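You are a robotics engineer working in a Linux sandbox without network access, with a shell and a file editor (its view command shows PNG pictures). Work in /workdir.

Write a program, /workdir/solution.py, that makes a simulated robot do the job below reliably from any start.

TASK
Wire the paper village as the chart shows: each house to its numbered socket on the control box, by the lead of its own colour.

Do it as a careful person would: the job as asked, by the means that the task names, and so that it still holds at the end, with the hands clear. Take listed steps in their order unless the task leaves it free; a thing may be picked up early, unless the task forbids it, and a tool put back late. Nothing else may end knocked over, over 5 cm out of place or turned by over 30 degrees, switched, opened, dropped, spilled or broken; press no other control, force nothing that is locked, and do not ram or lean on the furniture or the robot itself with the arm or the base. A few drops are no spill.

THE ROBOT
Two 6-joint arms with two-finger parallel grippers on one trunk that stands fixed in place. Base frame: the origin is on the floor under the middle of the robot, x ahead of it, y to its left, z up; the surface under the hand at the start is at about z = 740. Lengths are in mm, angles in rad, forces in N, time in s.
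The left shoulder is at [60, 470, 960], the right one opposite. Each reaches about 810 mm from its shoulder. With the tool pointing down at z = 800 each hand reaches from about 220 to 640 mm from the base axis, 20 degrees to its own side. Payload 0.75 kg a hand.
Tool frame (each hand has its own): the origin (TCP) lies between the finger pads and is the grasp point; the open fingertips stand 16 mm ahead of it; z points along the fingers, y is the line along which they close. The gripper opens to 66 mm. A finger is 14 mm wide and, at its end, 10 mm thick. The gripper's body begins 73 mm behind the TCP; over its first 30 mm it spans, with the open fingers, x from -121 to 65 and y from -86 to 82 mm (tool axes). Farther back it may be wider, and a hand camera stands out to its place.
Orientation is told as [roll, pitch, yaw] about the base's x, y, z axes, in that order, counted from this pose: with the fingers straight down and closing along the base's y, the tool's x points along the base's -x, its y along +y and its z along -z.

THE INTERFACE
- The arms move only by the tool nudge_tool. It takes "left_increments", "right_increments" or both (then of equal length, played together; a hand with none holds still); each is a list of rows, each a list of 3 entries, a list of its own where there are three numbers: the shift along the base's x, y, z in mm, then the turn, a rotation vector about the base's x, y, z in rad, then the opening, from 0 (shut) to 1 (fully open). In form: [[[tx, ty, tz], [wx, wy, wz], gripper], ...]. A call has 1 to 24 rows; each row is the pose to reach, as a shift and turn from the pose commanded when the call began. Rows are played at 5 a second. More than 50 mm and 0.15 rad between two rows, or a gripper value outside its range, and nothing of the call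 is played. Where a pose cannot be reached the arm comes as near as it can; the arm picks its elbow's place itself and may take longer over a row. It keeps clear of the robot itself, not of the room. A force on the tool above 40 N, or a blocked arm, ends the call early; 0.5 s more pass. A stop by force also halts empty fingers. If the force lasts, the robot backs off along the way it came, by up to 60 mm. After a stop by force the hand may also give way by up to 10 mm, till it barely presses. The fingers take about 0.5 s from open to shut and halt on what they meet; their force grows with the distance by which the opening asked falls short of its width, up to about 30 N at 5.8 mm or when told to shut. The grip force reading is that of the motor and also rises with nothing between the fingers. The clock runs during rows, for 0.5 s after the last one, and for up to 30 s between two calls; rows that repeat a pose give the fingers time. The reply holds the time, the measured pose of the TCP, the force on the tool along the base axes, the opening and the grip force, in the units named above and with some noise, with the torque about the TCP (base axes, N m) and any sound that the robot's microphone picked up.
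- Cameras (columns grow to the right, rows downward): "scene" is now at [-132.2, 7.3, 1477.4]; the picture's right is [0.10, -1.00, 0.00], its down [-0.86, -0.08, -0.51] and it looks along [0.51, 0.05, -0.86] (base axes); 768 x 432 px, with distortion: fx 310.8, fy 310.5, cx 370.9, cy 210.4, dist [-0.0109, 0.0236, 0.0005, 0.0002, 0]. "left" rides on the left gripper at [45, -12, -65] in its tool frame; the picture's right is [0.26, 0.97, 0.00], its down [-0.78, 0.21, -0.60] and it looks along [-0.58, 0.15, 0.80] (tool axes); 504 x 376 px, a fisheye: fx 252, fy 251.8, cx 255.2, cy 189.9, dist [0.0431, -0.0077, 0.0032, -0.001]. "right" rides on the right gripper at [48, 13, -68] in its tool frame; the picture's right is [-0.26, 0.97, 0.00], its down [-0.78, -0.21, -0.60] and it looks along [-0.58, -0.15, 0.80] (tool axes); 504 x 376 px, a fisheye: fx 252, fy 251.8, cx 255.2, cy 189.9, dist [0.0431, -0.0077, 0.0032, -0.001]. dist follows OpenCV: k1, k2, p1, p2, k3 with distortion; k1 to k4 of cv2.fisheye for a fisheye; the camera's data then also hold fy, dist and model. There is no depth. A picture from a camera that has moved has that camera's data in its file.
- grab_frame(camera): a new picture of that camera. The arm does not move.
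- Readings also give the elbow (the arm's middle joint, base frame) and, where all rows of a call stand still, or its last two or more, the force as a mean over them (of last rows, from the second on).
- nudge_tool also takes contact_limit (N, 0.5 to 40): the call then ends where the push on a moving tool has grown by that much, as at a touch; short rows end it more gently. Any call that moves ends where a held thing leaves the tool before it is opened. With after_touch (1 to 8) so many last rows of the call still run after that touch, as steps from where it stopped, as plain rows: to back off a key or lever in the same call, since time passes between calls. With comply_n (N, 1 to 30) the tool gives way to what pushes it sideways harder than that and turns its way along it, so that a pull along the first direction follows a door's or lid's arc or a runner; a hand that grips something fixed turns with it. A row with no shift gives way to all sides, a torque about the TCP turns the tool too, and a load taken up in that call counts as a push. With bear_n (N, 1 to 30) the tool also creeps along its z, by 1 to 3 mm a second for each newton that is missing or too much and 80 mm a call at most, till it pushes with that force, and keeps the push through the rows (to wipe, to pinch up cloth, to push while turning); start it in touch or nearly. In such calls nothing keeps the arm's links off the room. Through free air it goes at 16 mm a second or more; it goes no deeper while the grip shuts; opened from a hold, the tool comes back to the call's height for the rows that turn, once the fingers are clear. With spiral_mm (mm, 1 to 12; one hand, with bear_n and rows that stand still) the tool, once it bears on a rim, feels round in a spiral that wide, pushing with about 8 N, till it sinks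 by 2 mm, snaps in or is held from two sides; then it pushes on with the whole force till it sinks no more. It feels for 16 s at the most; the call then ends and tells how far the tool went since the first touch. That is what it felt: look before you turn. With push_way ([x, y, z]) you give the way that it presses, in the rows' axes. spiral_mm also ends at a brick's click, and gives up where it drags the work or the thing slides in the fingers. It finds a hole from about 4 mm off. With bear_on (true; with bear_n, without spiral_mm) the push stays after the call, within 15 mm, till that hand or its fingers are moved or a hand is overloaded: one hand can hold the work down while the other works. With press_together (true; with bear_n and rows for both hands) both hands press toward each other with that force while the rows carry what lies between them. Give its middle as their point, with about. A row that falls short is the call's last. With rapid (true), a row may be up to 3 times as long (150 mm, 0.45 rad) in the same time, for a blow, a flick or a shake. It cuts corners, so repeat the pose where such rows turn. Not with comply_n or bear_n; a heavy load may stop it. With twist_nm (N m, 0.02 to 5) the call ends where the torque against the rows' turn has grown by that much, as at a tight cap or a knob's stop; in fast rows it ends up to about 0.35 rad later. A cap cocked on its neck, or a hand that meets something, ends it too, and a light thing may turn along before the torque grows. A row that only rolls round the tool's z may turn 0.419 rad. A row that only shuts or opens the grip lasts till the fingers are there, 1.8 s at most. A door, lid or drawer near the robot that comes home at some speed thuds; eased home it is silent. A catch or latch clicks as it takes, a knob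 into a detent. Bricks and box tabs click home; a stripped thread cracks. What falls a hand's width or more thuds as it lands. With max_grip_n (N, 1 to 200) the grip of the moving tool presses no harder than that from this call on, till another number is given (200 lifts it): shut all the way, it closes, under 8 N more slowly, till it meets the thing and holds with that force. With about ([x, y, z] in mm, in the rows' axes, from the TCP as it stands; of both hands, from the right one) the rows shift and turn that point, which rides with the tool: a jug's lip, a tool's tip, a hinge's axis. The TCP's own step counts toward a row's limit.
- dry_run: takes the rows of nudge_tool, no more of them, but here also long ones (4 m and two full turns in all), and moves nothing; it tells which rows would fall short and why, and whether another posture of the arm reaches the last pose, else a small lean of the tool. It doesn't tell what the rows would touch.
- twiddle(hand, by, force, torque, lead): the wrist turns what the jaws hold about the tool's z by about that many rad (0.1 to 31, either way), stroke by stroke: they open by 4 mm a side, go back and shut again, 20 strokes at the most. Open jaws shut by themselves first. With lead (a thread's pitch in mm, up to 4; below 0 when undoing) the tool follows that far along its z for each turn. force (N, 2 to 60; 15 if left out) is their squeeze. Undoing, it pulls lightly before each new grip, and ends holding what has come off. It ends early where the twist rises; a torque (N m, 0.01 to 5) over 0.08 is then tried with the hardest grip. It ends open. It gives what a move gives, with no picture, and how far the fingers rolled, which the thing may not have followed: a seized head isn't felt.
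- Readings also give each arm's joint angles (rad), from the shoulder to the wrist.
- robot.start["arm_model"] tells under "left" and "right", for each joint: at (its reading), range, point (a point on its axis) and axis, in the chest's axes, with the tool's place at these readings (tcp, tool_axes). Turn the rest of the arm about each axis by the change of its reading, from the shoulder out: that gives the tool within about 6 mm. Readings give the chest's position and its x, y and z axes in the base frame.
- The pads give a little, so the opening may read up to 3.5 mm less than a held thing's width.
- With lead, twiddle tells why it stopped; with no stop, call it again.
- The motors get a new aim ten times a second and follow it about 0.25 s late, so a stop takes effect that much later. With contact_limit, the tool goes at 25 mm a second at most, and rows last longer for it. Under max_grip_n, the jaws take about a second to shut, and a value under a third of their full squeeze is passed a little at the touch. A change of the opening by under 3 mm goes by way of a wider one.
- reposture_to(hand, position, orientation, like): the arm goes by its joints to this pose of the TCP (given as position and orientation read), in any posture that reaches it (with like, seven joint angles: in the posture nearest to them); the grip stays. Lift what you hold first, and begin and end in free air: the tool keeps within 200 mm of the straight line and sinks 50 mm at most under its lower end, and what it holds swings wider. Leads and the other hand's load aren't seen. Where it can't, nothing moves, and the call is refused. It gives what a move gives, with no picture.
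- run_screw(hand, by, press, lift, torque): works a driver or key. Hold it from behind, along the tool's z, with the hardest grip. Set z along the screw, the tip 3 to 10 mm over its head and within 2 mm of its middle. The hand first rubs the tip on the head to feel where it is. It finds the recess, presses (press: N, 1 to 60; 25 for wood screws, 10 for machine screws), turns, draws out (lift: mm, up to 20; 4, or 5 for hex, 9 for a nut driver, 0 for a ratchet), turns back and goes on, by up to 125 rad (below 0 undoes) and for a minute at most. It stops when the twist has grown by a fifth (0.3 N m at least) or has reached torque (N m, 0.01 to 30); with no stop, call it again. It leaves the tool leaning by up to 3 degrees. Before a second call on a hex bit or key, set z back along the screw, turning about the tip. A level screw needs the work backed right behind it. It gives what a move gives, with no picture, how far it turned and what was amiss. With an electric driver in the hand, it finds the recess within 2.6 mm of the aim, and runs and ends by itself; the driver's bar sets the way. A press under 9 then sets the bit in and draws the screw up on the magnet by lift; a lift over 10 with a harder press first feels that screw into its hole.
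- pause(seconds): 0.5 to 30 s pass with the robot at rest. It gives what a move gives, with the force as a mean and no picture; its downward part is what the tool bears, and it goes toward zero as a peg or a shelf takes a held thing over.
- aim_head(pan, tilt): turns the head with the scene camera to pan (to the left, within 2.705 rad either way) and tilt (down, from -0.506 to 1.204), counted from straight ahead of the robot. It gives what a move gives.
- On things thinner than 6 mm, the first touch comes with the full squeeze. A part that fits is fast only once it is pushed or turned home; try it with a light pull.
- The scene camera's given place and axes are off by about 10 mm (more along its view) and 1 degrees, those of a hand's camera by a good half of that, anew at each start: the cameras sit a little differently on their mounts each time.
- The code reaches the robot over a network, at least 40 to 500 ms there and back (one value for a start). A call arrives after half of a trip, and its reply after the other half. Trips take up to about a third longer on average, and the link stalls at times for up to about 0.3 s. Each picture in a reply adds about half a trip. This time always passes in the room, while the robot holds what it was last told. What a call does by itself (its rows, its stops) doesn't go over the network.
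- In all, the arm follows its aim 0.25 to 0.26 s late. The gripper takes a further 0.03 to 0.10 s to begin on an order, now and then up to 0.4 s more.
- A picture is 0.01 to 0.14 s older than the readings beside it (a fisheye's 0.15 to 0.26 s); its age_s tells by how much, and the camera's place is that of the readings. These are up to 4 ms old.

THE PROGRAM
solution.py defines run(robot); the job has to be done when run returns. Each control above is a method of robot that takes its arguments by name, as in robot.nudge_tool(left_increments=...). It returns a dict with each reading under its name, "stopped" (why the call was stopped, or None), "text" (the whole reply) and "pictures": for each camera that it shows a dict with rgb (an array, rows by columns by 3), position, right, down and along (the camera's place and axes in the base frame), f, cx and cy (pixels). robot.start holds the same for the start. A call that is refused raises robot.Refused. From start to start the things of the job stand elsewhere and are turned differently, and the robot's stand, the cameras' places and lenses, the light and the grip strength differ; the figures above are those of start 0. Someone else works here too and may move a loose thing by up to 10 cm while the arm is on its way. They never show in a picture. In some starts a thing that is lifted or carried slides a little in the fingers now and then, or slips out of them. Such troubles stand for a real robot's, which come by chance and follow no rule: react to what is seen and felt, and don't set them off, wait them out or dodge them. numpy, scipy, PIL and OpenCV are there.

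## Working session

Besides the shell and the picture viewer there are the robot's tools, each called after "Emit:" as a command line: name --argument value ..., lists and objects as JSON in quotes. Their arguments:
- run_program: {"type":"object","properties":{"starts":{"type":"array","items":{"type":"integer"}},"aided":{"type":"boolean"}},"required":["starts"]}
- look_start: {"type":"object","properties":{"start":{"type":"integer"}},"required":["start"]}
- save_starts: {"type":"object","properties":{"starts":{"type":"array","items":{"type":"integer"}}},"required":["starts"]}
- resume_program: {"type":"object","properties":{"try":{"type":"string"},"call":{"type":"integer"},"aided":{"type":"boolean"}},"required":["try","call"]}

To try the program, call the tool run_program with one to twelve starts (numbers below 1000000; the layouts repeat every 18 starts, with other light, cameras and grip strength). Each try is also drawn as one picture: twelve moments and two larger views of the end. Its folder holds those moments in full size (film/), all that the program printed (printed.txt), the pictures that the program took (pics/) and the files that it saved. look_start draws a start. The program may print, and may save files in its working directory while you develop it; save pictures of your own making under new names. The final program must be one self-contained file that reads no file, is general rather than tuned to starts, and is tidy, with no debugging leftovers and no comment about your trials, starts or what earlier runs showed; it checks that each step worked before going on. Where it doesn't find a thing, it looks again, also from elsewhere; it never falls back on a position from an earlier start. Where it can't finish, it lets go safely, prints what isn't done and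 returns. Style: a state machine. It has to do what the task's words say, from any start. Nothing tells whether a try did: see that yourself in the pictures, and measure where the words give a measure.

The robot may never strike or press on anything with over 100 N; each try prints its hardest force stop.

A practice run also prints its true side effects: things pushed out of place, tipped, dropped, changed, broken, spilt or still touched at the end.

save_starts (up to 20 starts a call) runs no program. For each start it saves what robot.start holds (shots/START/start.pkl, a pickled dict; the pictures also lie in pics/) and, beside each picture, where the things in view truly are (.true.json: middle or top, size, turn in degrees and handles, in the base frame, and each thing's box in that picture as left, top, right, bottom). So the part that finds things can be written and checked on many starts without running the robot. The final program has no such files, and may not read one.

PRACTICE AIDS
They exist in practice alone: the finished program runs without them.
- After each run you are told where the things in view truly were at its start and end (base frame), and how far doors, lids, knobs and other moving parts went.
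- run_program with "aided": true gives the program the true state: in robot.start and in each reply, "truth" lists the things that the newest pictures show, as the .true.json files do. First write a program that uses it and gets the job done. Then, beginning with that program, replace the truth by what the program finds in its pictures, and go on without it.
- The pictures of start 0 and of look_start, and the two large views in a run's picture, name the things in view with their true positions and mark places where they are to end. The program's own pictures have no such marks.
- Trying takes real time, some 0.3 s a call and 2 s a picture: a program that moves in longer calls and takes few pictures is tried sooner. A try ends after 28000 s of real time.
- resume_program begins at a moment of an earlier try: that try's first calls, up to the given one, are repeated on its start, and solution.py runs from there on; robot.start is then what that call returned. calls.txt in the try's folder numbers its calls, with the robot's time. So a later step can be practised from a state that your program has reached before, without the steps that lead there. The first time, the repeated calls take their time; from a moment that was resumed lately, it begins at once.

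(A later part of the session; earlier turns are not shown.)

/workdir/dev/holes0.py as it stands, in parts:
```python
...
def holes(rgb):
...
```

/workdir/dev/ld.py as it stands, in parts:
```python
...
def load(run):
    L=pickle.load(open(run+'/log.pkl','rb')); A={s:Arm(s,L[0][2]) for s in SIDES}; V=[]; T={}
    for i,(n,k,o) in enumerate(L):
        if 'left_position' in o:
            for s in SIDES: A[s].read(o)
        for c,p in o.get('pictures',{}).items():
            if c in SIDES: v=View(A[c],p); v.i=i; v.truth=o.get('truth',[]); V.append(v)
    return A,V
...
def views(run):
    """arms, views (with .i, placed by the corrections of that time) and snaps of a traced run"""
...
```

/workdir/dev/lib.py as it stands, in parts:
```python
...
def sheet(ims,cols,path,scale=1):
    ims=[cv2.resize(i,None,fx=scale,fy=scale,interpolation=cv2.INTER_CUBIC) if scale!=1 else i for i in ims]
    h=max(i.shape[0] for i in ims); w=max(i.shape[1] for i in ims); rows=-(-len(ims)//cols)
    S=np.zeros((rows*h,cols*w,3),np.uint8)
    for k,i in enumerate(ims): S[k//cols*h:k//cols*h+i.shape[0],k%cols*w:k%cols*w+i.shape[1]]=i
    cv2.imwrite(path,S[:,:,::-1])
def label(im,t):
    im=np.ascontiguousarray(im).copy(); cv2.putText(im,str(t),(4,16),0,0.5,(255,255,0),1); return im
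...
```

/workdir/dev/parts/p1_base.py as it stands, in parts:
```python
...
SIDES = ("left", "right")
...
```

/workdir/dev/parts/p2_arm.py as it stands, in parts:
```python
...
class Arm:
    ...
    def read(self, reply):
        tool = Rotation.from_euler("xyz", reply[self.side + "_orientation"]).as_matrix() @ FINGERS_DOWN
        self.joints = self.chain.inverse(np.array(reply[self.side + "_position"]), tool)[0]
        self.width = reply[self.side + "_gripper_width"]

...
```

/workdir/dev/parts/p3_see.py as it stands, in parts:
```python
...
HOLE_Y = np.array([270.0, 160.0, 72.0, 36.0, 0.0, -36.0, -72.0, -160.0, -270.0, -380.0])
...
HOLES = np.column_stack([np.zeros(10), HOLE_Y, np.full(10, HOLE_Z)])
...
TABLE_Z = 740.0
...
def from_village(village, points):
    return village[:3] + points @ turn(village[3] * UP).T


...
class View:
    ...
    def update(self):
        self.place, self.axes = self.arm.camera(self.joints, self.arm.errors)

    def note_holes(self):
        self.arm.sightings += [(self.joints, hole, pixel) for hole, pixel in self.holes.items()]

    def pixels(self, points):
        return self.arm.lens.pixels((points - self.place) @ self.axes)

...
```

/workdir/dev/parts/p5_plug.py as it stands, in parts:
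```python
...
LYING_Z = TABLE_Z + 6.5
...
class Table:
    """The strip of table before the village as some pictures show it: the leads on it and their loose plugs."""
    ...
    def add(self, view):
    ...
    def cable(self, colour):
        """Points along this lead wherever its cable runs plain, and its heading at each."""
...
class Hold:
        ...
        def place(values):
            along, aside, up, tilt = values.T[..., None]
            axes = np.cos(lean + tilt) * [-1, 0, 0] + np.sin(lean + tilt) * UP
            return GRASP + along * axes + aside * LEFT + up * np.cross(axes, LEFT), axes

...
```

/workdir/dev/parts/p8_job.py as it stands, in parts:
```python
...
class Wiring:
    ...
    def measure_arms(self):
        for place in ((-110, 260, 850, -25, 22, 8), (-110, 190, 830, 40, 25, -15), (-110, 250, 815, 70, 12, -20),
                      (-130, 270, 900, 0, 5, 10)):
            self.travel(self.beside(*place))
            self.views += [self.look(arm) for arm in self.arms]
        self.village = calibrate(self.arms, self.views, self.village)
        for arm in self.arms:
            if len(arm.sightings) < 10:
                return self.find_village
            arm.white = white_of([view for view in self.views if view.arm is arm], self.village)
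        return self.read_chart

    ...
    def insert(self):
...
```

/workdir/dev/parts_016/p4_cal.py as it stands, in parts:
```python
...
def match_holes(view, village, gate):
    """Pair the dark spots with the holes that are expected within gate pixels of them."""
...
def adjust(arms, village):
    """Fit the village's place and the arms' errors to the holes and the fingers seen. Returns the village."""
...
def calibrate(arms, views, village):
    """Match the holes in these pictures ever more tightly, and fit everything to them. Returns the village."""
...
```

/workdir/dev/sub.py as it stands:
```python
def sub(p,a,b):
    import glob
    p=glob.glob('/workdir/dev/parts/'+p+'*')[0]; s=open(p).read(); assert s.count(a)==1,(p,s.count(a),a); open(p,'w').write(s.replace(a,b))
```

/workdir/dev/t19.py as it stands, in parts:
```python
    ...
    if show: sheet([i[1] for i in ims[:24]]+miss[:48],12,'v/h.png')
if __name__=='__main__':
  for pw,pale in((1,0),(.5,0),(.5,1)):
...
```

```bash
cd /workdir/runs; sed -n '/^1\(29\|3[0-5]\) /p;/^30[2-9] /p;/^33[2-9] /p;/^34[0-9] /p' 018_start29/trace.txt | cut -c1-170; for s in 18 19 20 21 22 24 26 27 28; do echo "-- $s"; grep -E "!!|== tug|pop" 018_start$s/trace.txt | grep -v "houses:\|done:" | cut -c1-130; done
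```

```text
129 t245    l 13 [427.3 131.7 794.2  77.8  20.  -10. ] e [-1.5  3.8 -2.3 -0.6  1.4  0. ] F [-5.4  5.8  2.4] w 23.7
130 t245 == grasp left yellow hole 1 [433.3 124.4 752.5] yaw 80 L0.80 stance [ 20. -20.] cost 6.5 cpu 48
131 t248    l 5 [427.2 122.5 768.1  80.   20.  -20. ] e [-1.   2.1 -1.3  0.3 -0.  -0.1] F [-5.2  6.7  1.6] w 23.7
132 t249    l 4 [432.  121.6 754.6  80.   20.  -20. ] e [-1.9  1.4  3.3 -0.1 -0.1 -0. ] F [-10.6   8.5  11.9] w 24.4
133 t251    l 2 [432.  121.6 754.6  80.   20.  -20. ] e [ 0.4 -0.7  2.9 -0.1  0.  -0.2] F [-6.7  7.1  7. ] w 11.6
134 t252    l 5 [415.  124.6 802.1  80.   20.  -20. ] e [-1.6 -0.1 -0.2 -0.4  0.   0.3] F [ 3.8 -5.3 -3. ] w 11.6
135 t252    hold [ 5.1 -0.6 -5.6  4.8] lean 25 L0.70 holes [] (413,126,791|91) (457,81,774|89)
135 t252 == carry  cpu 48
302 t574    r 7 [ 346.8 -262.7 1033.1   15.   -11.    -0. ] e [ 0.1 -0.2  2.1 -0.3  0.1  0.5] F [4.  3.5 0.4] w 19.6
303 t579    l 20 [279.6  22.3 792.1  66.1  20.    0. ] e [-4.1  3.6 -0.6 -0.6  2.  -0. ] F [ 0.3 -1.2  1.8] w 23.9
304 t579 == grasp left yellow hole 2 [283.7  26.8 751.5] yaw 65 L0.59 stance [25.  0.] cost 0.0 cpu 104
305 t582    l 4 [282.4  24.1 763.5  64.6  25.    0. ] e [-0.6  1.8 -0.5 -0.2  0.1  0.3] F [-1.7  7.1  2.4] w 23.9
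306 t584    l 4 [282.4  24.1 750.   64.6  25.    0. ] e [ 0.7  0.2  4.3 -0.   0.2 -0.4] F [-4.6 10.6  7.9] w 24.6
307 t585    l 2 [282.4  24.1 750.   64.6  25.    0. ] e [-0.  -0.2  4.6 -0.   0.2 -0.4] F [-4.3 10.3  7.8] w 11.8
308 t587    l 5 [282.4  24.1 797.5  64.6  25.    0. ] e [ 0.3  1.4 -2.6  0.5  0.2  0.5] F [ 0.3  0.5 -3.6] w 11.7
309 t587    hold [ 9.8 -1.8 -4.8 12.7] lean 38 L0.48 holes [] (458,170,774|90) (280,26,787|91)
309 t587 == carry  cpu 105
332 t654    l 22 [328.8  74.7 792.5  58.2  25.    0. ] e [-3.3  3.7 -1.4 -0.7  2.4  0.8] F [0.1 0.8 1.6] w 24.5
334 t660    l 16 [329.4  81.1 791.8 -33.2  26.1   0.4] e [ 0.9  2.1  2.3  0.4 -2.  -0.5] F [ 2.5 -5.3 -3.3] w 24.5
335 t663    l 15 [ 332.7   83.5  792.5 -111.8   25.     0. ] e [-2.1  1.  -1.2 -0.5  0.4 -2.2] F [-4.2  3.7  1.9] w 24.5
337 t668    l 16 [331.2  81.6 791.8 -20.4  25.2  -1. ] e [-0.3  0.8 -0.4 -0.1 -0.7  2.5] F [-1.3  5.4  0.6] w 24.5
338 t672    l 16 [331.7  78.8 792.5  65.4  25.    0. ] e [ 2.1  0.2 -0.5  0.4  2.3  0.4] F [-4.1  7.5  1.4] w 24.5
339 t672 == grasp left yellow hole 2 [330.8  77.9 746.5] yaw 57 L0.52 stance [25.  0.] cost 0.0 cpu 117
340 t675    l 4 [329.2  75.4 758.5  56.8  25.    0. ] e [-1.2 -0.7  1.  -0.1 -0.5 -0.5] F [ 0.6 -1.1  2. ] w 24.5
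341 t677    l 4 [329.2  75.4 745.   56.8  25.    0. ] e [-0.5 -0.2  5.9  0.1  0.1 -0.1] F [-7.  10.6 13.3] w 24.5
342 t678    l 2 [329.2  75.4 745.   56.8  25.    0. ] e [ 0.3 -1.3  5.9  0.   0.1 -0.3] F [-5.7  8.5 11.8] w 11.8
343 t680    l 5 [329.2  75.4 792.5  56.8  25.    0. ] e [ 1.2  1.3 -1.6 -0.1  0.3  0.6] F [-0.8 -1.2 -3. ] w 11.8
344 t680    hold [13.1 -1.2 -6.2  3.7] lean 29 L0.47 holes [] (458,170,774|90) (329,80,787|91)
344 t680 == lay_down  cpu 117
345 t685    l 6 [313.5 101.1 792.7  70.   28.7   0. ] e [ 5.1 -7.6  4.4 -1.1 -1.  -1.7] F [  8.6 -13.2  -4.7] w 11.8
346 t687    l 7 [320.3 119.9 749.7  70.   28.7   0. ] e [  4.4 -11.7   8.5  -1.   -1.3  -1.9] F [  9.8 -16.5   3.1] w 12.0
347 t689    l 2 [320.3 119.9 749.7  70.   28.7   0. ] e [ 2.1 -7.   5.3 -0.7 -0.6 -1.1] F [  7.5 -13.    2.5] w 26.1
348 t691    l 4 [320.3 119.9 792.7  70.   28.7   0. ] e [-0.5 -5.5  5.3 -0.8 -0.5 -0.2] F [ 10.3 -16.5  -6.1] w 26.7
348 t691 == look_over_table  cpu 120
349 t697    l 24 [ 344.6  177.1 1032.5  -15.   -11.     0. ] e [-1.4 11.4 -4.7  1.1 -0.3  3.7] F [-5.5  4.5 -2.8] w 24.4 heard: pop, pop
-- 18
68 t122 == tug right blue [432.4 -78.3] yaw 266 -> [261.4 -78.2] stance [5. 0.] cost 3.7 cpu 30
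109 t205 !! blue lead: plug not gripped
305 t538 !! rounds 13 t 538.0 cpu 87
-- 19
24 t41 == tug right blue [429.9 -53.6] yaw 93 -> [257.9 -53.6] stance [5. 0.] cost 3.6 cpu 21
265 t467 !! rounds 12 t 466.7 cpu 81
-- 20
24 t46 == tug right blue [417.3 -96.8] yaw 89 -> [254.5 -36.9] stance [5. 0.] cost 0.4 cpu 21
254 t508 !! pink lead: no plug where it can be picked up
323 t633 !! rounds 14 t 632.6 cpu 94
-- 21
21 t41 == tug left blue [429.3  36.4] yaw 277 -> [260.   36.4] stance [5. 0.] cost 4.1 cpu 19
249 t478 !! rounds 12 t 477.5 cpu 72
-- 22
116 t200 == tug left blue [427.5  35.9] yaw 263 -> [259.4  35.9] stance [5. 0.] cost 17.8 cpu 45
133 t235 == tug left blue [427.2  35. ] yaw 263 -> [259.4  35. ] stance [5. 0.] cost 22.7 cpu 51
149 t267 == tug left blue [426.6  33.6] yaw 267 -> [259.4  33.6] stance [5. 0.] cost 27.6 cpu 58
204 t370 !! hindered: stopped in row 7 (right hand): the force on the tool passed its limit at 40 N (the readings are from after t
359 t627 !! rounds 16 t 626.9 cpu 113
-- 24
24 t52 == tug right blue [427.9 -55.3] yaw 91 -> [257.1 -55.3] stance [5. 0.] cost 3.5 cpu 22
282 t627 !! rounds 13 t 626.8 cpu 88
-- 26
24 t39 == tug right pink [ 432.6 -106.5] yaw 268 -> [261.2 -46.6] stance [5. 0.] cost 0.7 cpu 17
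39 t73 == tug right pink [321.4  60.9] yaw 44 -> [261.2   5.1] stance [5. 0.] cost 10.7 cpu 27
79 t154 == tug right blue [ 400.1 -168. ] yaw 293 -> [ 260.5 -108.1] stance [5. 0.] cost 1.2 cpu 43
187 t353    r 23 [424.2  31.3 789.3   0.1  35.4   0. ] e [ -2.6  -1.6 -11.9   0.4  -1.9  -1. ] F [-0.3 -0.3  2.1] w 11.6 heard: po
194 t364 !! hindered: stopped in row 7 (right hand): the arm was blocked; the commanded pose is now the measured one
197 t374    r 20 [ 345.5 -183.8  793.3  -70.    40.1    0. ] e [ 0.1  2.  14.4  0.1  2.   0.8] F [0.1 1.1 3.2] w 11.0 heard: pop
236 t435 == tug right pink [ 366.7 -122. ] yaw 8 -> [259.3 -65.7] stance [5. 0.] cost 3.5 cpu 89
250 t464 == tug right pink [ 370.3 -168.7] yaw 327 -> [ 259.3 -113.5] stance [5. 0.] cost 1.8 cpu 95
253 t473 !! pink lead: the cable isn't where it can be gripped
259 t482 == tug right pink [ 341.5 -127. ] yaw 356 -> [259.3 -72.7] stance [5. 0.] cost 3.9 cpu 103
382 t710 !! hindered: stopped in row 17 (left hand): the held thing left the tool; the commanded pose is now the measured one
446 t808 !! rounds 23 t 808.2 cpu 147
-- 27
105 t194 !! pink lead: no plug where it can be picked up
275 t501 !! rounds 12 t 501.3 cpu 80
-- 28
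21 t40 == tug left blue [468.1  76.9] yaw 257 -> [303.8 136.9] stance [5. 0.] cost 13.0 cpu 17
259 t522 !! rounds 12 t 521.7 cpu 79
```

```bash
cd /workdir/dev; cat > t22.py <<'E'
from ld import *
import re
ims=[]
for run,idx in (('018_start23',(89,100,124,133)),('018_start29',(194,)),('018_start25',(366,)),('018_start26',(253,)),('018_start22',(119,136))):
  A,get,L,S=views(run); tr=open('/workdir/runs/'+run+'/trace.txt').read()
  tugs=[(int(m[0]),m[1],float(m[2]),float(m[3])) for m in re.findall(r'(\d+) t\d+ == tug \w+ (\w+) \[ *([-\d.]+) +([-\d.]+) *\]',tr)]
  for i in idx:
    while L[i][0]!='grab_frame': i+=1
    _,c,x,y=[t for t in tugs if t[0]<i][-1]
    v=get(i); im=np.uint8(v.rgb).copy()
    t=Table(v.village,v.seated,[]); t.add(v); p,_=t.cable(c)
    for q in v.pixels(p): cv2.circle(im,tuple(map(int,q)),1,(0,255,255),-1)
    cv2.circle(im,tuple(map(int,v.pixels(np.array([x,y,LYING_Z])))),5,(255,255,255),1)
    ims.append(label(im,(run[-2:],i,c)))
sheet(ims,3,'v/h.png')
E
python t22.py; cd ../runs; sed -n '/^11[6-9] /p;/^12[0-6] /p' 018_start22/trace.txt | cut -c1-250
```

```text
116 t200 == tug left blue [427.5  35.9] yaw 263 -> [259.4  35.9] stance [5. 0.] cost 17.8 cpu 45
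116 t200    plugs r(282,250,0|90 0.72) r(279,-273,0|-90 0.71) g(238,263,0|92 0.66) g(237,-260,0|-90 0.61) b(430,194,0|91 0.66) b(433,-330,0|-90 0.65) b(429,171,0|90 0.51)
117 t206    r 8 [ 338.3 -265.5 1024.3   15.   -11.    -0. ] e [-0.1  1.   4.   0.   0.   0.3] F [5.6 3.7 2.1] w 19.7
118 t210    l 13 [406.2 113.3 906.6 -50.6  -3.7   0.1] e [-1.3  0.7 -0.1 -0.3 -0.6 -1.1] F [-4.9  5.4  0. ] w 23.5
119 t213    l 13 [427.8  38.8 790.6 -96.7   5.    0. ] e [-0.8  3.9 -3.9 -0.2  0.5 -1.2] F [-6.7  6.5  2. ] w 23.5
121 t215    l 4 [428.9  39.2 756.6 -96.7   5.    0. ] e [-3.5  0.8 -1.9 -0.2  0.  -0. ] F [ 1.2 -1.   2.6] w 23.5
122 t216    l 2 [428.9  39.2 756.6 -96.7   5.    0. ] e [ 0.7  4.1 -1.   0.2 -0.2 -0.4] F [-6.2  6.9  1.7] w 23.5
123 t217    l 2 [428.9  39.2 756.6 -96.7   5.    0. ] e [ 0.2 -1.  -0.2 -0.2  0.   0.5] F [-4.4  5.5  1.1] w 23.5
124 t218    l 4 [428.9  39.2 743.1 -96.7   5.    0. ] e [-1.3 -0.7  0.9 -0.1  0.1 -0.1] F [-6.3  6.   1.6] w 23.5
125 t219    l 2 [428.9  39.2 743.1 -96.7   5.    0. ] e [-0.8 -1.1  0.7 -0.1  0.3 -0.1] F [-4.3  4.5  1.9] w 0.0
126 t224    l 18 [259.8  38.8 765.6 -96.7   5.    0. ] e [-0.9  0.3  3.6 -0.1 -0.5  0.4] F [-0.2 -1.4  2.2] w 0.0
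```

View /workdir/dev/v/h.png

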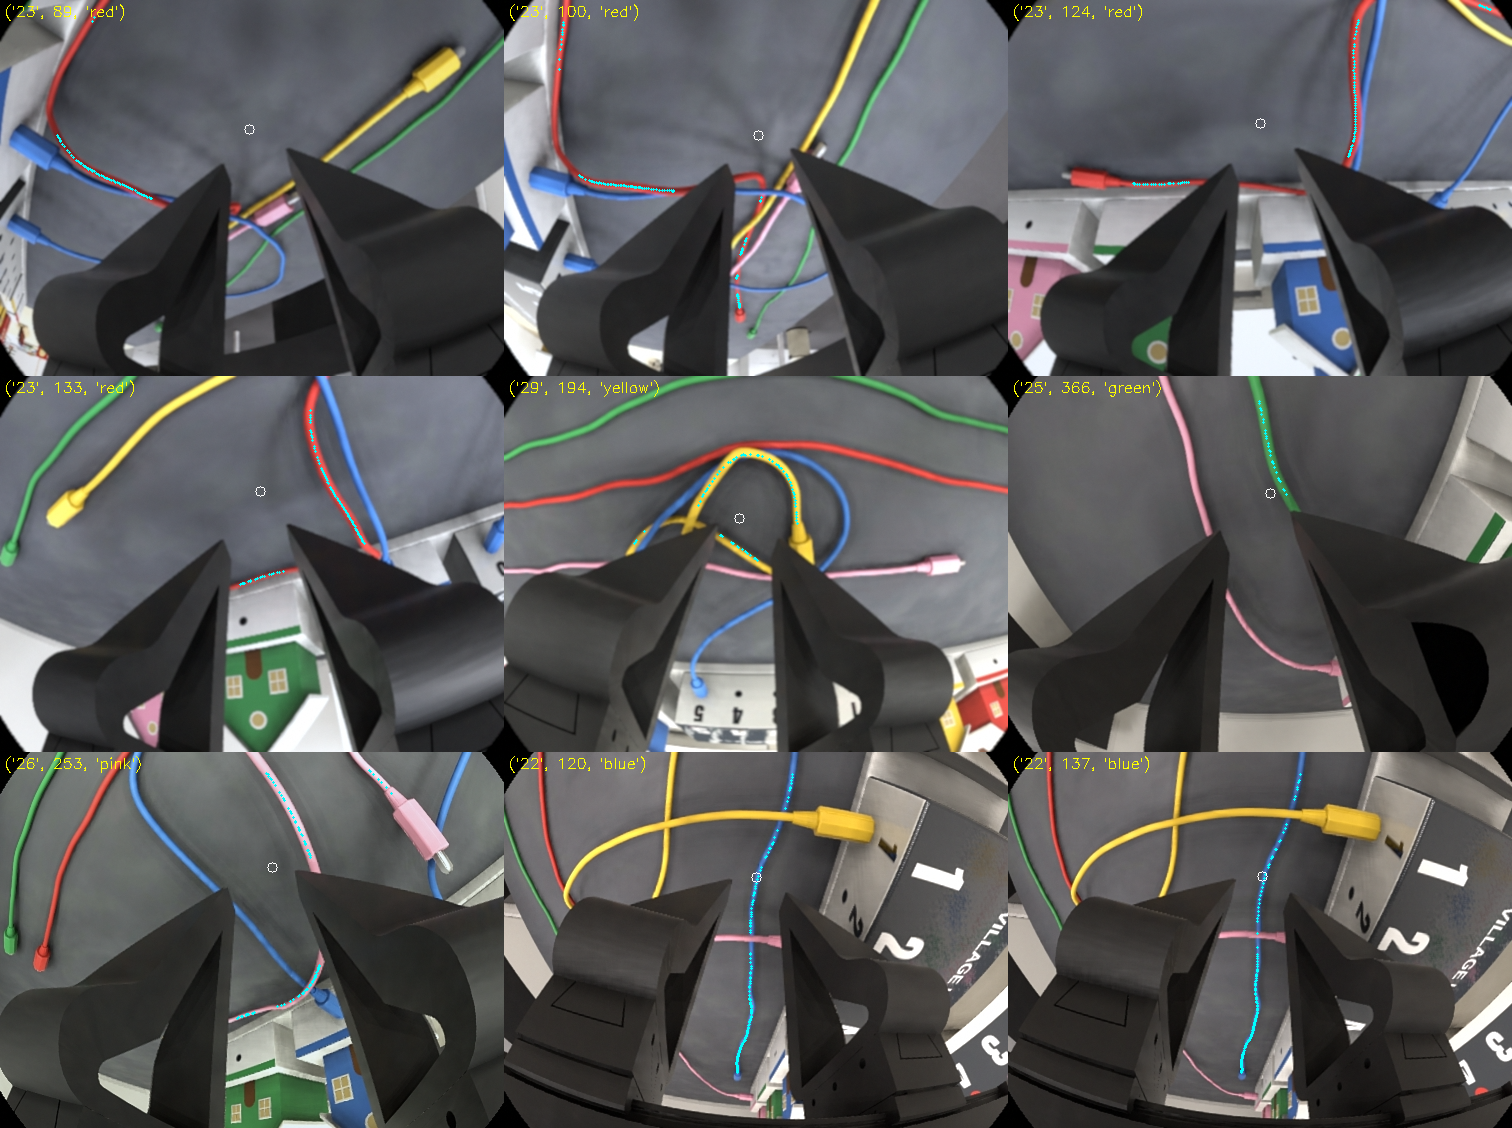

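```bash
cd /workdir/runs; cat > ../dev/t23.py <<'E'
import re,glob,collections,numpy as np,sys
C=collections.Counter(); ins=[]; seat=[]; td=[]
for f in sorted(glob.glob('/workdir/runs/%s_*/trace.txt'%sys.argv[1])):
    L=open(f).read().split('\n')
    for i,l in enumerate(L):
        if 'snap' in l and 'heard' in l:
            m=re.search(r'press ([\d.]+) gap ([-\d.]+)',L[i+1]); C[m and m[1]]+=1
            if not m or m[1]=='3': print(f[-20:-10],l[:140],'|',L[i+1][:60])
        m=re.search(r'ins (\d) (\w+) L([\d.]+) gap ([-\d.]+)',l)
        if m: ins.append((f[-12:-10],l.split()[0],int(m[1]),float(m[3]),float(m[4])))
        m=re.search(r'seat (\d) (\w+) L([\d.]+) gap ([-\d.]+)',l)
        if m: seat.append((float(m[3]),float(m[4])))
print(C)
a=np.array([x[3:] for x in ins]); print(len(a))
for lo,hi in((.2,.38),(.38,.5),(.5,.6),(.6,1)):
    s=a[(a[:,0]>lo)&(a[:,0]<=hi),1]; print(lo,sorted(collections.Counter(s.tolist()).items()))
print(sorted(collections.Counter(g for l,g in seat).items()), min(l for l,g in seat))
print([x for x in ins if x[0]=='25' and x[2]==3]); print([x for x in ins if x[3]>.38 and x[4]>1.6])
E
python ../dev/t23.py 018; python - <<'E'
import pickle
L=pickle.load(open('/workdir/runs/018_start25/log.pkl','rb')); last=None
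for i,(n,k,o) in enumerate(L):
    t=[(round(t['centre'][0],1),round(t['centre'][1]),t['tilt']) for t in o.get('truth',[]) if t['name']=='green plug' and t['centre'][1]>0 and t['centre'][0]>440]
    if t and t!=last: print(i,t,end='; '); last=t
E
```

```text
Counter({'12.0': 118, '20.0': 2})
387
0.2 [(11.5, 1)]
0.38 [(0.0, 2), (1.0, 1), (10.5, 1)]
0.5 [(-0.5, 1), (0.0, 4), (0.5, 13), (1.0, 16), (1.5, 7)]
0.6 [(-2.0, 1), (-1.5, 1), (-1.0, 13), (-0.5, 26), (0.0, 70), (0.5, 93), (1.0, 63), (1.5, 51), (2.0, 8), (2.5, 6), (3.5, 2), (4.5, 5), (5.5, 1)]
[(-3.5, 1), (-2.5, 1), (-2.0, 1), (-1.5, 9), (-1.0, 11), (-0.5, 33), (0.0, 19), (0.5, 27), (1.0, 11), (1.5, 4), (2.0, 3)] 0.65
[('25', '329', 3, 0.67, 0.5), ('25', '332', 3, 0.72, 0.5), ('25', '335', 3, 0.75, 0.5), ('25', '354', 3, 0.63, 2.0), ('25', '357', 3, 0.74, 2.5), ('25', '360', 3, 0.71, 1.5), ('25', '378', 3, 0.61, 2.5), ('25', '381', 3, 0.73, 2.5), ('25', '384', 3, 0.73, 1.5)]
[('19', '263', 0, 0.7, 2.5), ('19', '263', 1, 0.72, 2.0), ('20', '319', 7, 0.71, 2.0), ('20', '322', 7, 0.73, 2.0), ('22', '351', 0, 0.8, 3.5), ('22', '354', 0, 0.74, 4.5), ('22', '354', 1, 0.73, 2.0), ('22', '357', 0, 0.82, 2.5), ('25', '330', 7, 0.69, 4.5), ('25', '333', 7, 0.75, 4.5), ('25', '336', 7, 0.73, 3.5), ('25', '354', 1, 0.74, 2.5), ('25', '354', 3, 0.63, 2.0), ('25', '355', 8, 0.63, 4.5), ('25', '357', 3, 0.74, 2.5), ('25', '358', 8, 0.73, 5.5), ('25', '361', 8, 0.73, 4.5), ('25', '378', 3, 0.61, 2.5), ('25', '381', 3, 0.73, 2.5), ('27', '270', 0, 0.77, 2.0), ('27', '270', 1, 0.73, 2.0), ('29', '147', 1, 0.47, 10.5), ('29', '150', 2, 0.71, 2.0)]
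233 [(445.0, 47, 91)]; 234 [(452.0, 46, 93)]; 235 [(458.0, 46, 93)]; 236 [(457.0, 46, 92)]; 237 [(457.0, 47, 91)]; 273 [(457.0, 47, 90)]; 315 [(457.0, 46, 91)]; 349 [(457.0, 45, 89)]; 350 [(456.0, 43, 91)]; 352 [(456.0, 44, 89)]; 353 [(455.0, 45, 88)]; 458 [(455.0, 45, 89)]; 
```

```bash
cd /workdir/dev; cat > t24.py <<'E'
from ld import *
import re
for s in range(18,30):
    run='018_start%d'%s
    L=pickle.load(open('/workdir/runs/'+run+'/log.pkl','rb')); S=pickle.load(open('/workdir/runs/'+run+'/snaps.pkl','rb')); vil=S[-1][2]
    face=np.array([470,520])[np.abs(vil[0]-np.array([470,520])).argmin()]; last={}
    for n,k,o in L:
        for t in o.get('truth',[]):
            if t['name'].endswith(' plug') and abs(t['centre'][2]-774)<3 and t['centre'][0]>face-22:
                h=np.abs(HOLE_Y+vil[1]-t['centre'][1]).argmin(); last[h]=face-12-t['centre'][0]
    print(s,vil*[1,1,1,57.3],[int(last.get(h,99)) for h in range(10)])
E
python t24.py; cd ../runs; grep " ins " 018_start22/trace.txt | tail -32 | cut -d' ' -f1,7- | tr '\n' ';';  sed -n '/^18[7-9] /p;/^19[0-9] /p' 018_start26/trace.txt | cut -c1-170
```

```text
18 [472.1   8.9 738.5  -0.1] [0, 0, 1, 1, 1, 0, 0, 0, 0, 2]
19 [470.3  11.6 738.5   0.1] [0, 0, 1, 1, 1, 0, 0, 0, 1, 0]
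20 [467.4 -37.4 739.8   0.4] [0, 0, 0, 0, 1, 0, 1, 2, 1, 0]
21 [473.2  12.8 740.9   0.4] [0, 0, 1, 0, 0, 1, 1, 0, 0, 1]
22 [470.9   8.  734.1  -0.7] [1, 0, 1, 1, 0, 0, 0, 0, 1, 0]
23 [520.1 -48.1 737.4  -1.1] [99, 1, 1, 1, 1, 0, 0, 0, 0, 1]
24 [469.9   6.2 739.1  -0.4] [1, 0, 1, 0, 0, 0, 0, 1, 0, 0]
25 [472.2  10.3 740.5   0.1] [0, 0, 1, 3, 1, 1, 0, 1, 0, 1]
26 [471.2 -40.1 738.5   0.1] [0, 0, 1, 0, 1, 0, 0, 1, 0, 0]
27 [472.    7.8 740.4  -0.1] [0, 0, 1, 0, 0, 0, 1, 0, 0, 0]
28 [515.5  14.1 741.1   0.7] [0, 0, 1, 0, 1, 0, 1, 0, 0, 0]
29 [475.3  12.8 742.3   0.3] [99, 1, 0, 99, 0, 99, 2, 0, 99, 0]
351 0 red L0.80 gap 3.5;351 1 yellow L0.73 gap 1.0;351 2 yellow L0.73 gap -0.5;351 3 green L0.70 gap -0.5;352 7 blue L0.72 gap 1.0;352 8 green L0.74 gap 1.0;352 9 pink L0.59 gap 0.5;354 0 red L0.74 gap 4.5;354 1 yellow L0.73 gap 2.0;354 2 yellow L0.74 gap 1.0;354 3 green L0.73 gap 1.0;354 4 pink L0.64 gap 0.0;354 5 red L0.77 gap 0.0;354 6 blue L0.74 gap -0.5;355 7 blue L0.72 gap 0.5;355 8 green L0.72 gap 1.0;355 9 pink L0.57 gap 0.0;355 4 pink L0.64 gap 0.0;355 5 red L0.76 gap 0.5;355 6 blue L0.73 gap 0.0;357 0 red L0.82 gap 2.5;357 1 yellow L0.79 gap 0.0;357 2 yellow L0.77 gap -1.0;357 3 green L0.74 gap 0.0;357 4 pink L0.72 gap -2.0;357 5 red L0.79 gap -1.0;358 7 blue L0.78 gap 0.0;358 8 green L0.78 gap 1.0;358 9 pink L0.68 gap -0.5;358 6 blue L0.74 gap 0.0;187 t353    r 23 [424.2  31.3 789.3   0.1  35.4   0. ] e [ -2.6  -1.6 -11.9   0.4  -1.9  -1. ] F [-0.3 -0.3  2.1] w 11.6 heard: pop
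187 t353 == insert  cpu 70
188 t355    r 3 [432.2  31.4 766.3   0.1  35.4   0. ] e [ 1.3 -1.5 -2.1  0.  -0.1  0. ] F [-4.7 -7.4  2.3] w 11.6
189 t355    hold [8.7 0.4 1.6 1.3] lean 37 L0.48 holes [2] (458,120,774|91) (438,31,765|99)
190 t356    r 2 [431.6  31.1 771.2   0.1  36.7   0. ] e [-0.  -2.3 -2.4 -0.1  0.  -0.1] F [ 3.9  7.9 -3.8] w 11.6
191 t358    r 2 [437.6  31.1 771.2   0.1  36.7   0. ] e [ 0.7 -0.3  0.7 -0.2  0.4  0.3] F [-5.3 -8.5  3.2] w 11.6
192 t359    r 6 [444.1  31.1 771.2   0.1  36.7   0. ] e [ 1.4 -0.2  0.6 -0.1 -0.3 -0.2] F [-6.2 -5.1  1.2] w 11.6
192 t359    press 3 gap 5.1 (0, 0)
193 t362    r 10 [450.6  31.1 771.2   0.1  36.7   0. ] e [-0.7 -0.  -1.4  0.1 -0.2 -0.2] F [-5.2 -4.6  2.8] w 11.6
193 t362    press 12.0 gap 0.7 (0, 0)
194 t364    r 10 [451.8  30.4 770.    0.7  37.    0. ] e [0. 0. 0. 0. 0. 0.] F [ 0.1 -3.9 -0.7] w 11.6 stopped in row 7 (right hand): the arm was blocked; the commanded p
194 t364 !! hindered: stopped in row 7 (right hand): the arm was blocked; the commanded pose is now the measured one
194 t364 == recover  cpu 71
195 t366    r 5 [426.8  30.1 780.    0.7  37.    0. ] e [-2.2 -0.7  4.1 -0.1 -0.3 -0.3] F [ 5.  10.5 -4. ] w 11.4
196 t366    hold [ 6.8  0.9  1.8 20.2] lean 45 L0.41 holes [] (458,120,774|91) (429,31,784|89)
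196 t366 == lay_down  cpu 72
197 t374    r 20 [ 345.5 -183.8  793.3  -70.    40.1    0. ] e [ 0.1  2.  14.4  0.1  2.   0.8] F [0.1 1.1 3.2] w 11.0 heard: pop
198 t376    r 7 [ 352.4 -202.6  750.3  -70.    40.1    0. ] e [ 0.2  0.9  1.2  0.1 -0.   0.1] F [-0.1  1.1  2.9] w 11.0
199 t377    r 2 [ 352.4 -202.6  750.3  -70.    40.1    0. ] e [ 0.   0.   0.1  0.   0.1 -0.1] F [-0.9 -1.1  2.3] w 24.1
```

```bash
cd /workdir/dev; cat > t25.py <<'E'
import re,glob,sys,numpy as np
R=[]
num=lambda s: np.array(s.split(),float)
for f in sorted(glob.glob('/workdir/runs/%s_*/trace.txt'%sys.argv[1])):
    L=open(f).read().split('\n')
    for i,l in enumerate(L):
        if '== grasp' in l:
            mv=[]; up=None
            for k in L[i+1:i+12]:
                m=re.search(r'[lr] (\d+) \[(.*?)\] e \[(.*?)\] F \[(.*?)\] w ([\d.]+)',k)
                if m: mv.append((num(m[2]),num(m[3]),num(m[4]),float(m[5])))
                m=re.search(r'hold \[(.*?)\].*L([\d.]+)',k)
                if m: up=num(m[1]); break
                if '==' in k: break
            if up is None or len(mv)<4: continue
            a,b,c=mv[-4],mv[-3],mv[-2]
            R.append((b[1][2],b[2][2],b[2][2]-a[2][2],up[2],up[0],b[0][5],int(f[-12:-10]),float(re.search(r'\[.*? ([\d.]+) *\] yaw',l)[1])))
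R=np.array(R); R=R[np.argsort(R[:,3])]
np.set_printoptions(suppress=True,precision=1,linewidth=200,threshold=9999)
print('ez Fz dFz up along roll start z'); print(R[:22]); print(np.percentile(R,[5,25,50,75,95],axis=0))
for lo,hi in((-9,1),(1,3),(3,6),(6,10),(10,30)): s=R[(R[:,2]>=lo)&(R[:,2]<hi)]; print(lo,len(s),np.percentile(s[:,3],[10,50,90]),np.percentile(s[:,0],[10,50,90]))
E
python t25.py 018; python - <<'E'
import pickle,numpy as np
np.set_printoptions(suppress=True,precision=1)
for s in (22,23,29):
    S=pickle.load(open('/workdir/runs/018_start%d/snaps.pkl'%s,'rb')); print(s,[(x[0],round(float(x[2][2]),1)) for x in S if x[1]=='look_over_table'][:14])
E
```

```text
ez Fz dFz up along roll start z
[[  4.5  17.7  15.9  -6.8   2.8 -20.   20.  746.5]
 [  0.2   3.5   0.9  -6.8   4.6  20.   22.  746.5]
 [  5.9  13.3  11.3  -6.2  13.1   0.   29.  746.5]
 [  2.    5.9   4.7  -5.6   2.1 -20.   22.  746.5]
 [  3.3  11.9  10.3  -5.6   5.1 -20.   29.  752.5]
 [  4.5  22.   19.9  -4.9   2.1 -20.   27.  746.5]
 [  4.6  13.   10.7  -4.8   2.2 -20.   19.  746.5]
 [  4.7  17.4  14.9  -4.8   1.3 -20.   18.  746.5]
 [  4.3   7.9   5.5  -4.8   9.8   0.   29.  751.5]
 [  5.   15.2  12.7  -4.7   2.8 -20.   18.  746.5]
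 [  5.4  15.3  12.8  -4.6   2.3  15.   27.  746.5]
 [  4.1  10.1   8.3  -4.6   2.1  15.   26.  746.5]
 [  0.9   9.1   6.7  -4.4   4.7  10.   29.  752.5]
 [  2.9  14.5  12.9  -4.4   3.6 -15.   26.  746.5]
 [  5.3  15.4  12.8  -4.1   2.2 -15.   20.  746.5]
 [  5.6  13.   11.9  -4.1   2.5  15.   21.  746.5]
 [  4.2  12.5   9.8  -3.9   1.8  15.   18.  746.5]
 [  5.5   9.5   6.9  -3.9   1.   15.   20.  746.5]
 [  5.3  10.9   8.5  -3.8   4.4   0.   19.  746.5]
 [  5.1  15.3  13.3  -3.8   0.9  15.   25.  746.5]
 [  6.4   2.    0.5  -3.7   2.4   0.   27.  746.5]
 [  1.2   6.1   4.1  -3.7   5.1  15.   22.  746.5]]
[[  0.9   3.    1.   -4.8  -0.3 -16.8  18.  746.5]
 [  2.2   6.9   5.   -2.8   1.2   0.   21.  746.5]
 [  3.1   9.4   7.4  -1.4   2.4   0.   24.  746.5]
 [  4.5  12.3  10.   -0.6   3.8   0.   26.  746.5]
 [  5.8  17.3  14.4   1.2   7.4  15.   29.  746.5]]
-9 6 [-5.2 -3.  -0.5] [-0.2  0.1  3.7]
1 8 [-2.4 -1.6  0.4] [0.6 1.9 3.2]
3 41 [-2.5 -1.1  1.5] [1.3 2.5 4.2]
6 44 [-3.6 -1.2  0. ] [2.1 3.5 5.5]
10 35 [-4.9 -2.8 -0.8] [2.9 4.5 6.2]
22 [(18, 739.8), (40, 738.8), (63, 738.5), (88, 737.2), (110, 734.3), (127, 734.3), (143, 734.3), (159, 734.4), (174, 734.3), (210, 733.9), (234, 733.7), (259, 733.4), (281, 733.7), (304, 734.0)]
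23 [(18, 739.9), (42, 739.8), (58, 739.8), (79, 739.7), (89, 739.7), (100, 739.7), (115, 739.6), (124, 739.6), (133, 739.6), (147, 739.6), (157, 739.6), (188, 738.3), (211, 738.3), (220, 738.2)]
29 [(18, 740.0), (32, 740.1), (43, 740.1), (73, 741.4), (97, 742.3), (123, 742.7), (154, 742.6), (159, 742.6), (164, 742.6), (176, 742.6), (185, 742.6), (194, 742.7), (209, 742.7), (247, 742.4)]
```

```bash
cd /workdir/dev; cat > t26.py <<'E'
from ld import *
import sys
def replay(run,show=True):
    A,get,L,S=views(run); arms=list(A.values())
    n0=[s for s in S if s[1]=='read_chart'][0][0]
    G=[i for i,l in enumerate(L) if l[0]=='grab_frame']
    V=[get(0,s) for s in SIDES]+[get(i) for i in G if i<=n0]
    village=[s for s in S if s[1]=='read_chart'][0][2]
    for v in V: v.holes=match_holes(v,village,8)
    village=calibrate(arms,V,village); E=[a.errors.copy() for a in arms]; pre=[]; post=[]
    for i in G:
        if i<=n0: continue
        v=get(i)
        for a,e in zip(arms,E): a.errors=e
        v.update()
        if v.place[2]>905: continue
        v.holes=match_holes(v,village,12)
        if not v.holes: continue
        def res():
            H=from_village(village,HOLES[list(v.holes)]); return (v.pixels(H)-np.array(list(v.holes.values())))
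        r0=res(); v.note_holes(); village=adjust(arms,village); v.update(); E=[a.errors.copy() for a in arms]; r1=res()
        pre+=list(np.linalg.norm(r0,axis=1)); post+=list(np.linalg.norm(r1,axis=1))
        if show: print(i,v.arm.side[0],' '.join('%d:%.0f>%.1f'%(h,np.linalg.norm(a),np.linalg.norm(b)) for h,a,b in zip(v.holes,r0,r1)),village*[1,1,1,57.3])
    print(run,len(pre),np.percentile(pre,[50,90]),np.percentile(post,[50,90]),village*[1,1,1,57.3],[e*np.r_[[57.3]*6,1,1,1,[57.3]*3] for e in E][0][:6])
if __name__=='__main__': replay('018_start22')
E
time python t26.py
```

```text
25 r 9:3>2.5 [468.9  10.6 739.7  -0.3]
30 r 9:1>0.8 [469.1  10.5 739.7  -0.3]
33 r 1:12>2.3 2:11>0.9 7:4>1.6 [469.9  12.1 738.   -0.2]
40 r 0:2>0.1 1:2>0.6 4:4>1.4 5:3>1.1 6:3>1.0 7:2>0.6 [469.8  10.1 737.4  -0.3]
56 l 1:3>1.0 3:3>0.5 [471.4   8.6 737.3  -0.5]
63 l 0:3>2.1 3:0>0.1 4:0>0.3 [470.8   9.1 737.4  -0.4]
78 l 1:12>10.9 [470.    9.8 737.2  -0.3]
81 l 4:4>3.0 [470.3   8.9 736.2  -0.4]
88 l 3:2>0.7 5:2>0.3 6:2>0.4 7:3>1.6 [470.4   9.5 737.6  -0.4]
95 r 9:3>2.2 [470.    9.3 736.8  -0.4]
100 r 9:1>1.0 [469.7   9.1 736.4  -0.4]
103 r 8:4>2.6 9:3>2.2 [469.2   9.  735.   -0.4]
110 r 8:1>0.8 [469.1   9.  734.6  -0.4]
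153 l 3:2>1.2 [469.4   8.8 734.6  -0.5]
165 r 8:0>0.2 [469.4   8.8 734.5  -0.5]
170 r 8:1>0.5 [469.4   8.8 734.6  -0.5]
179 r 8:1>0.8 [469.4   8.8 734.5  -0.5]
184 r 8:1>0.6 [469.3   8.8 734.5  -0.5]
187 r 5:1>0.5 6:0>0.3 7:0>0.3 8:0>0.3 [469.3   8.8 734.4  -0.5]
193 r 5:0>0.1 6:0>0.1 7:1>0.6 8:1>0.5 9:8>8.1 [469.3   8.8 734.3  -0.5]
200 r 5:0>0.2 6:0>0.2 7:1>0.6 8:1>1.2 [469.3   8.8 734.2  -0.5]
206 r 5:0>0.3 6:0>0.1 8:0>0.1 [469.3   8.8 734.2  -0.5]
219 r 8:0>0.2 [469.3   8.8 734.2  -0.5]
224 r 8:1>0.5 [469.2   8.7 734.2  -0.5]
227 r 5:1>0.8 6:1>0.7 7:1>0.5 8:0>0.3 9:7>7.4 [469.2   8.7 734.   -0.5]
234 r 5:0>0.3 6:0>0.4 8:1>0.5 [469.2   8.7 734.   -0.5]
243 r 3:2>1.3 [469.2   8.8 733.9  -0.5]
249 r 3:1>0.5 [469.2   8.7 733.9  -0.5]
252 r 3:1>0.7 6:0>0.3 8:0>0.2 [469.1   8.7 733.8  -0.5]
259 r 3:0>0.4 5:0>0.3 8:0>0.0 [469.1   8.7 733.7  -0.5]
274 r 3:2>1.9 5:0>0.3 8:0>0.3 [469.2   8.7 733.8  -0.5]
281 r 3:0>0.1 8:0>0.2 [469.2   8.7 733.8  -0.5]
296 l 0:5>5.0 [469.2   8.7 734.   -0.5]
319 l 3:0>0.2 [469.2   8.7 734.   -0.5]
342 r 8:0>0.1 [469.2   8.7 734.   -0.5]
018_start22 74 [0.7 3.9] [0.5 2.3] [469.2   8.7 734.   -0.5] [-0.3  0.4 -0.   1.7 -0.6  1.3]
real	0m21.270s
user	0m23.427s
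sys	0m0.494s
```

```bash
cd /workdir/dev; cp -r parts parts_018; cat sub.py; cat > t27.py <<'E'
from t26 import *
for s in (22,23,29,20): replay('018_start%d'%s,False)
E
python t27.py > /tmp/a.txt &
sleep 3
python - <<'E'
from sub import sub
sub('p4','''        parts = [[(values[2] - TABLE_Z) / 0.2]]
        for arm, errors, seen in zip(arms, values[4:].reshape(-1, 12), sightings):''','''        parts = []
        for arm, errors, seen in zip(arms, values[3:].reshape(-1, 12), sightings):''')
sub('p4','from_village(values[:4], HOLES[holes])','from_village(np.insert(values[:3], 2, TABLE_Z), HOLES[holes])')
sub('p4','''np.concatenate([village] + [arm.errors for arm in arms])''','''np.concatenate([village[[0, 1, 3]]] + [arm.errors for arm in arms])''')
sub('p4','[[5, 5, 5, 0.02]]','[[5, 5, 0.02]]')
sub('p4','''zip(arms, values[4:].reshape(-1, 12)):
        arm.errors = errors
    return values[:4]''','''zip(arms, values[3:].reshape(-1, 12)):
        arm.errors = errors
    return np.insert(values[:3], 2, TABLE_Z)''')
E
python t27.py; wait; cat /tmp/a.txt
```

```text
def sub(p,a,b):
    import glob
    p=glob.glob('/workdir/dev/parts/'+p+'*')[0]; s=open(p).read(); assert s.count(a)==1,(p,s.count(a),a); open(p,'w').write(s.replace(a,b))
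018_start22 71 [1.1 4. ] [0.9 3.1] [470.9   8.2 740.   -0.6] [-0.3 -0.1 -0.2  1.6 -0.3  1. ]
018_start23 61 [1.  2.5] [0.7 2. ] [520.4 -48.  740.   -1.2] [ 1.2 -0.  -0.2 -1.  -2.   1. ]
018_start29 116 [0.7 2.7] [0.5 1.4] [475.1  12.9 740.    0.3] [ 0.7 -0.1 -0.  -2.6 -0.7 -0.2]
018_start20 51 [0.6 1.7] [0.4 0.8] [467.9 -37.2 740.    0.4] [-0.8 -0.1  0.2  1.   1.8 -1.3]
018_start22 74 [0.7 3.9] [0.5 2.3] [469.2   8.7 734.   -0.5] [-0.3  0.4 -0.   1.7 -0.6  1.3]
018_start23 61 [0.9 2.3] [0.5 1.6] [520.1 -48.  736.9  -1.1] [ 1.2  0.3 -0.2 -0.9 -2.1  1.1]
018_start29 116 [0.8 2.4] [0.6 1.2] [475.3  12.8 742.    0.3] [ 0.7 -0.3 -0.1 -2.7 -0.6 -0.2]
018_start20 51 [0.6 1.7] [0.4 0.8] [467.9 -37.3 739.7   0.4] [-0.8 -0.1  0.2  1.1  1.8 -1.3]
```

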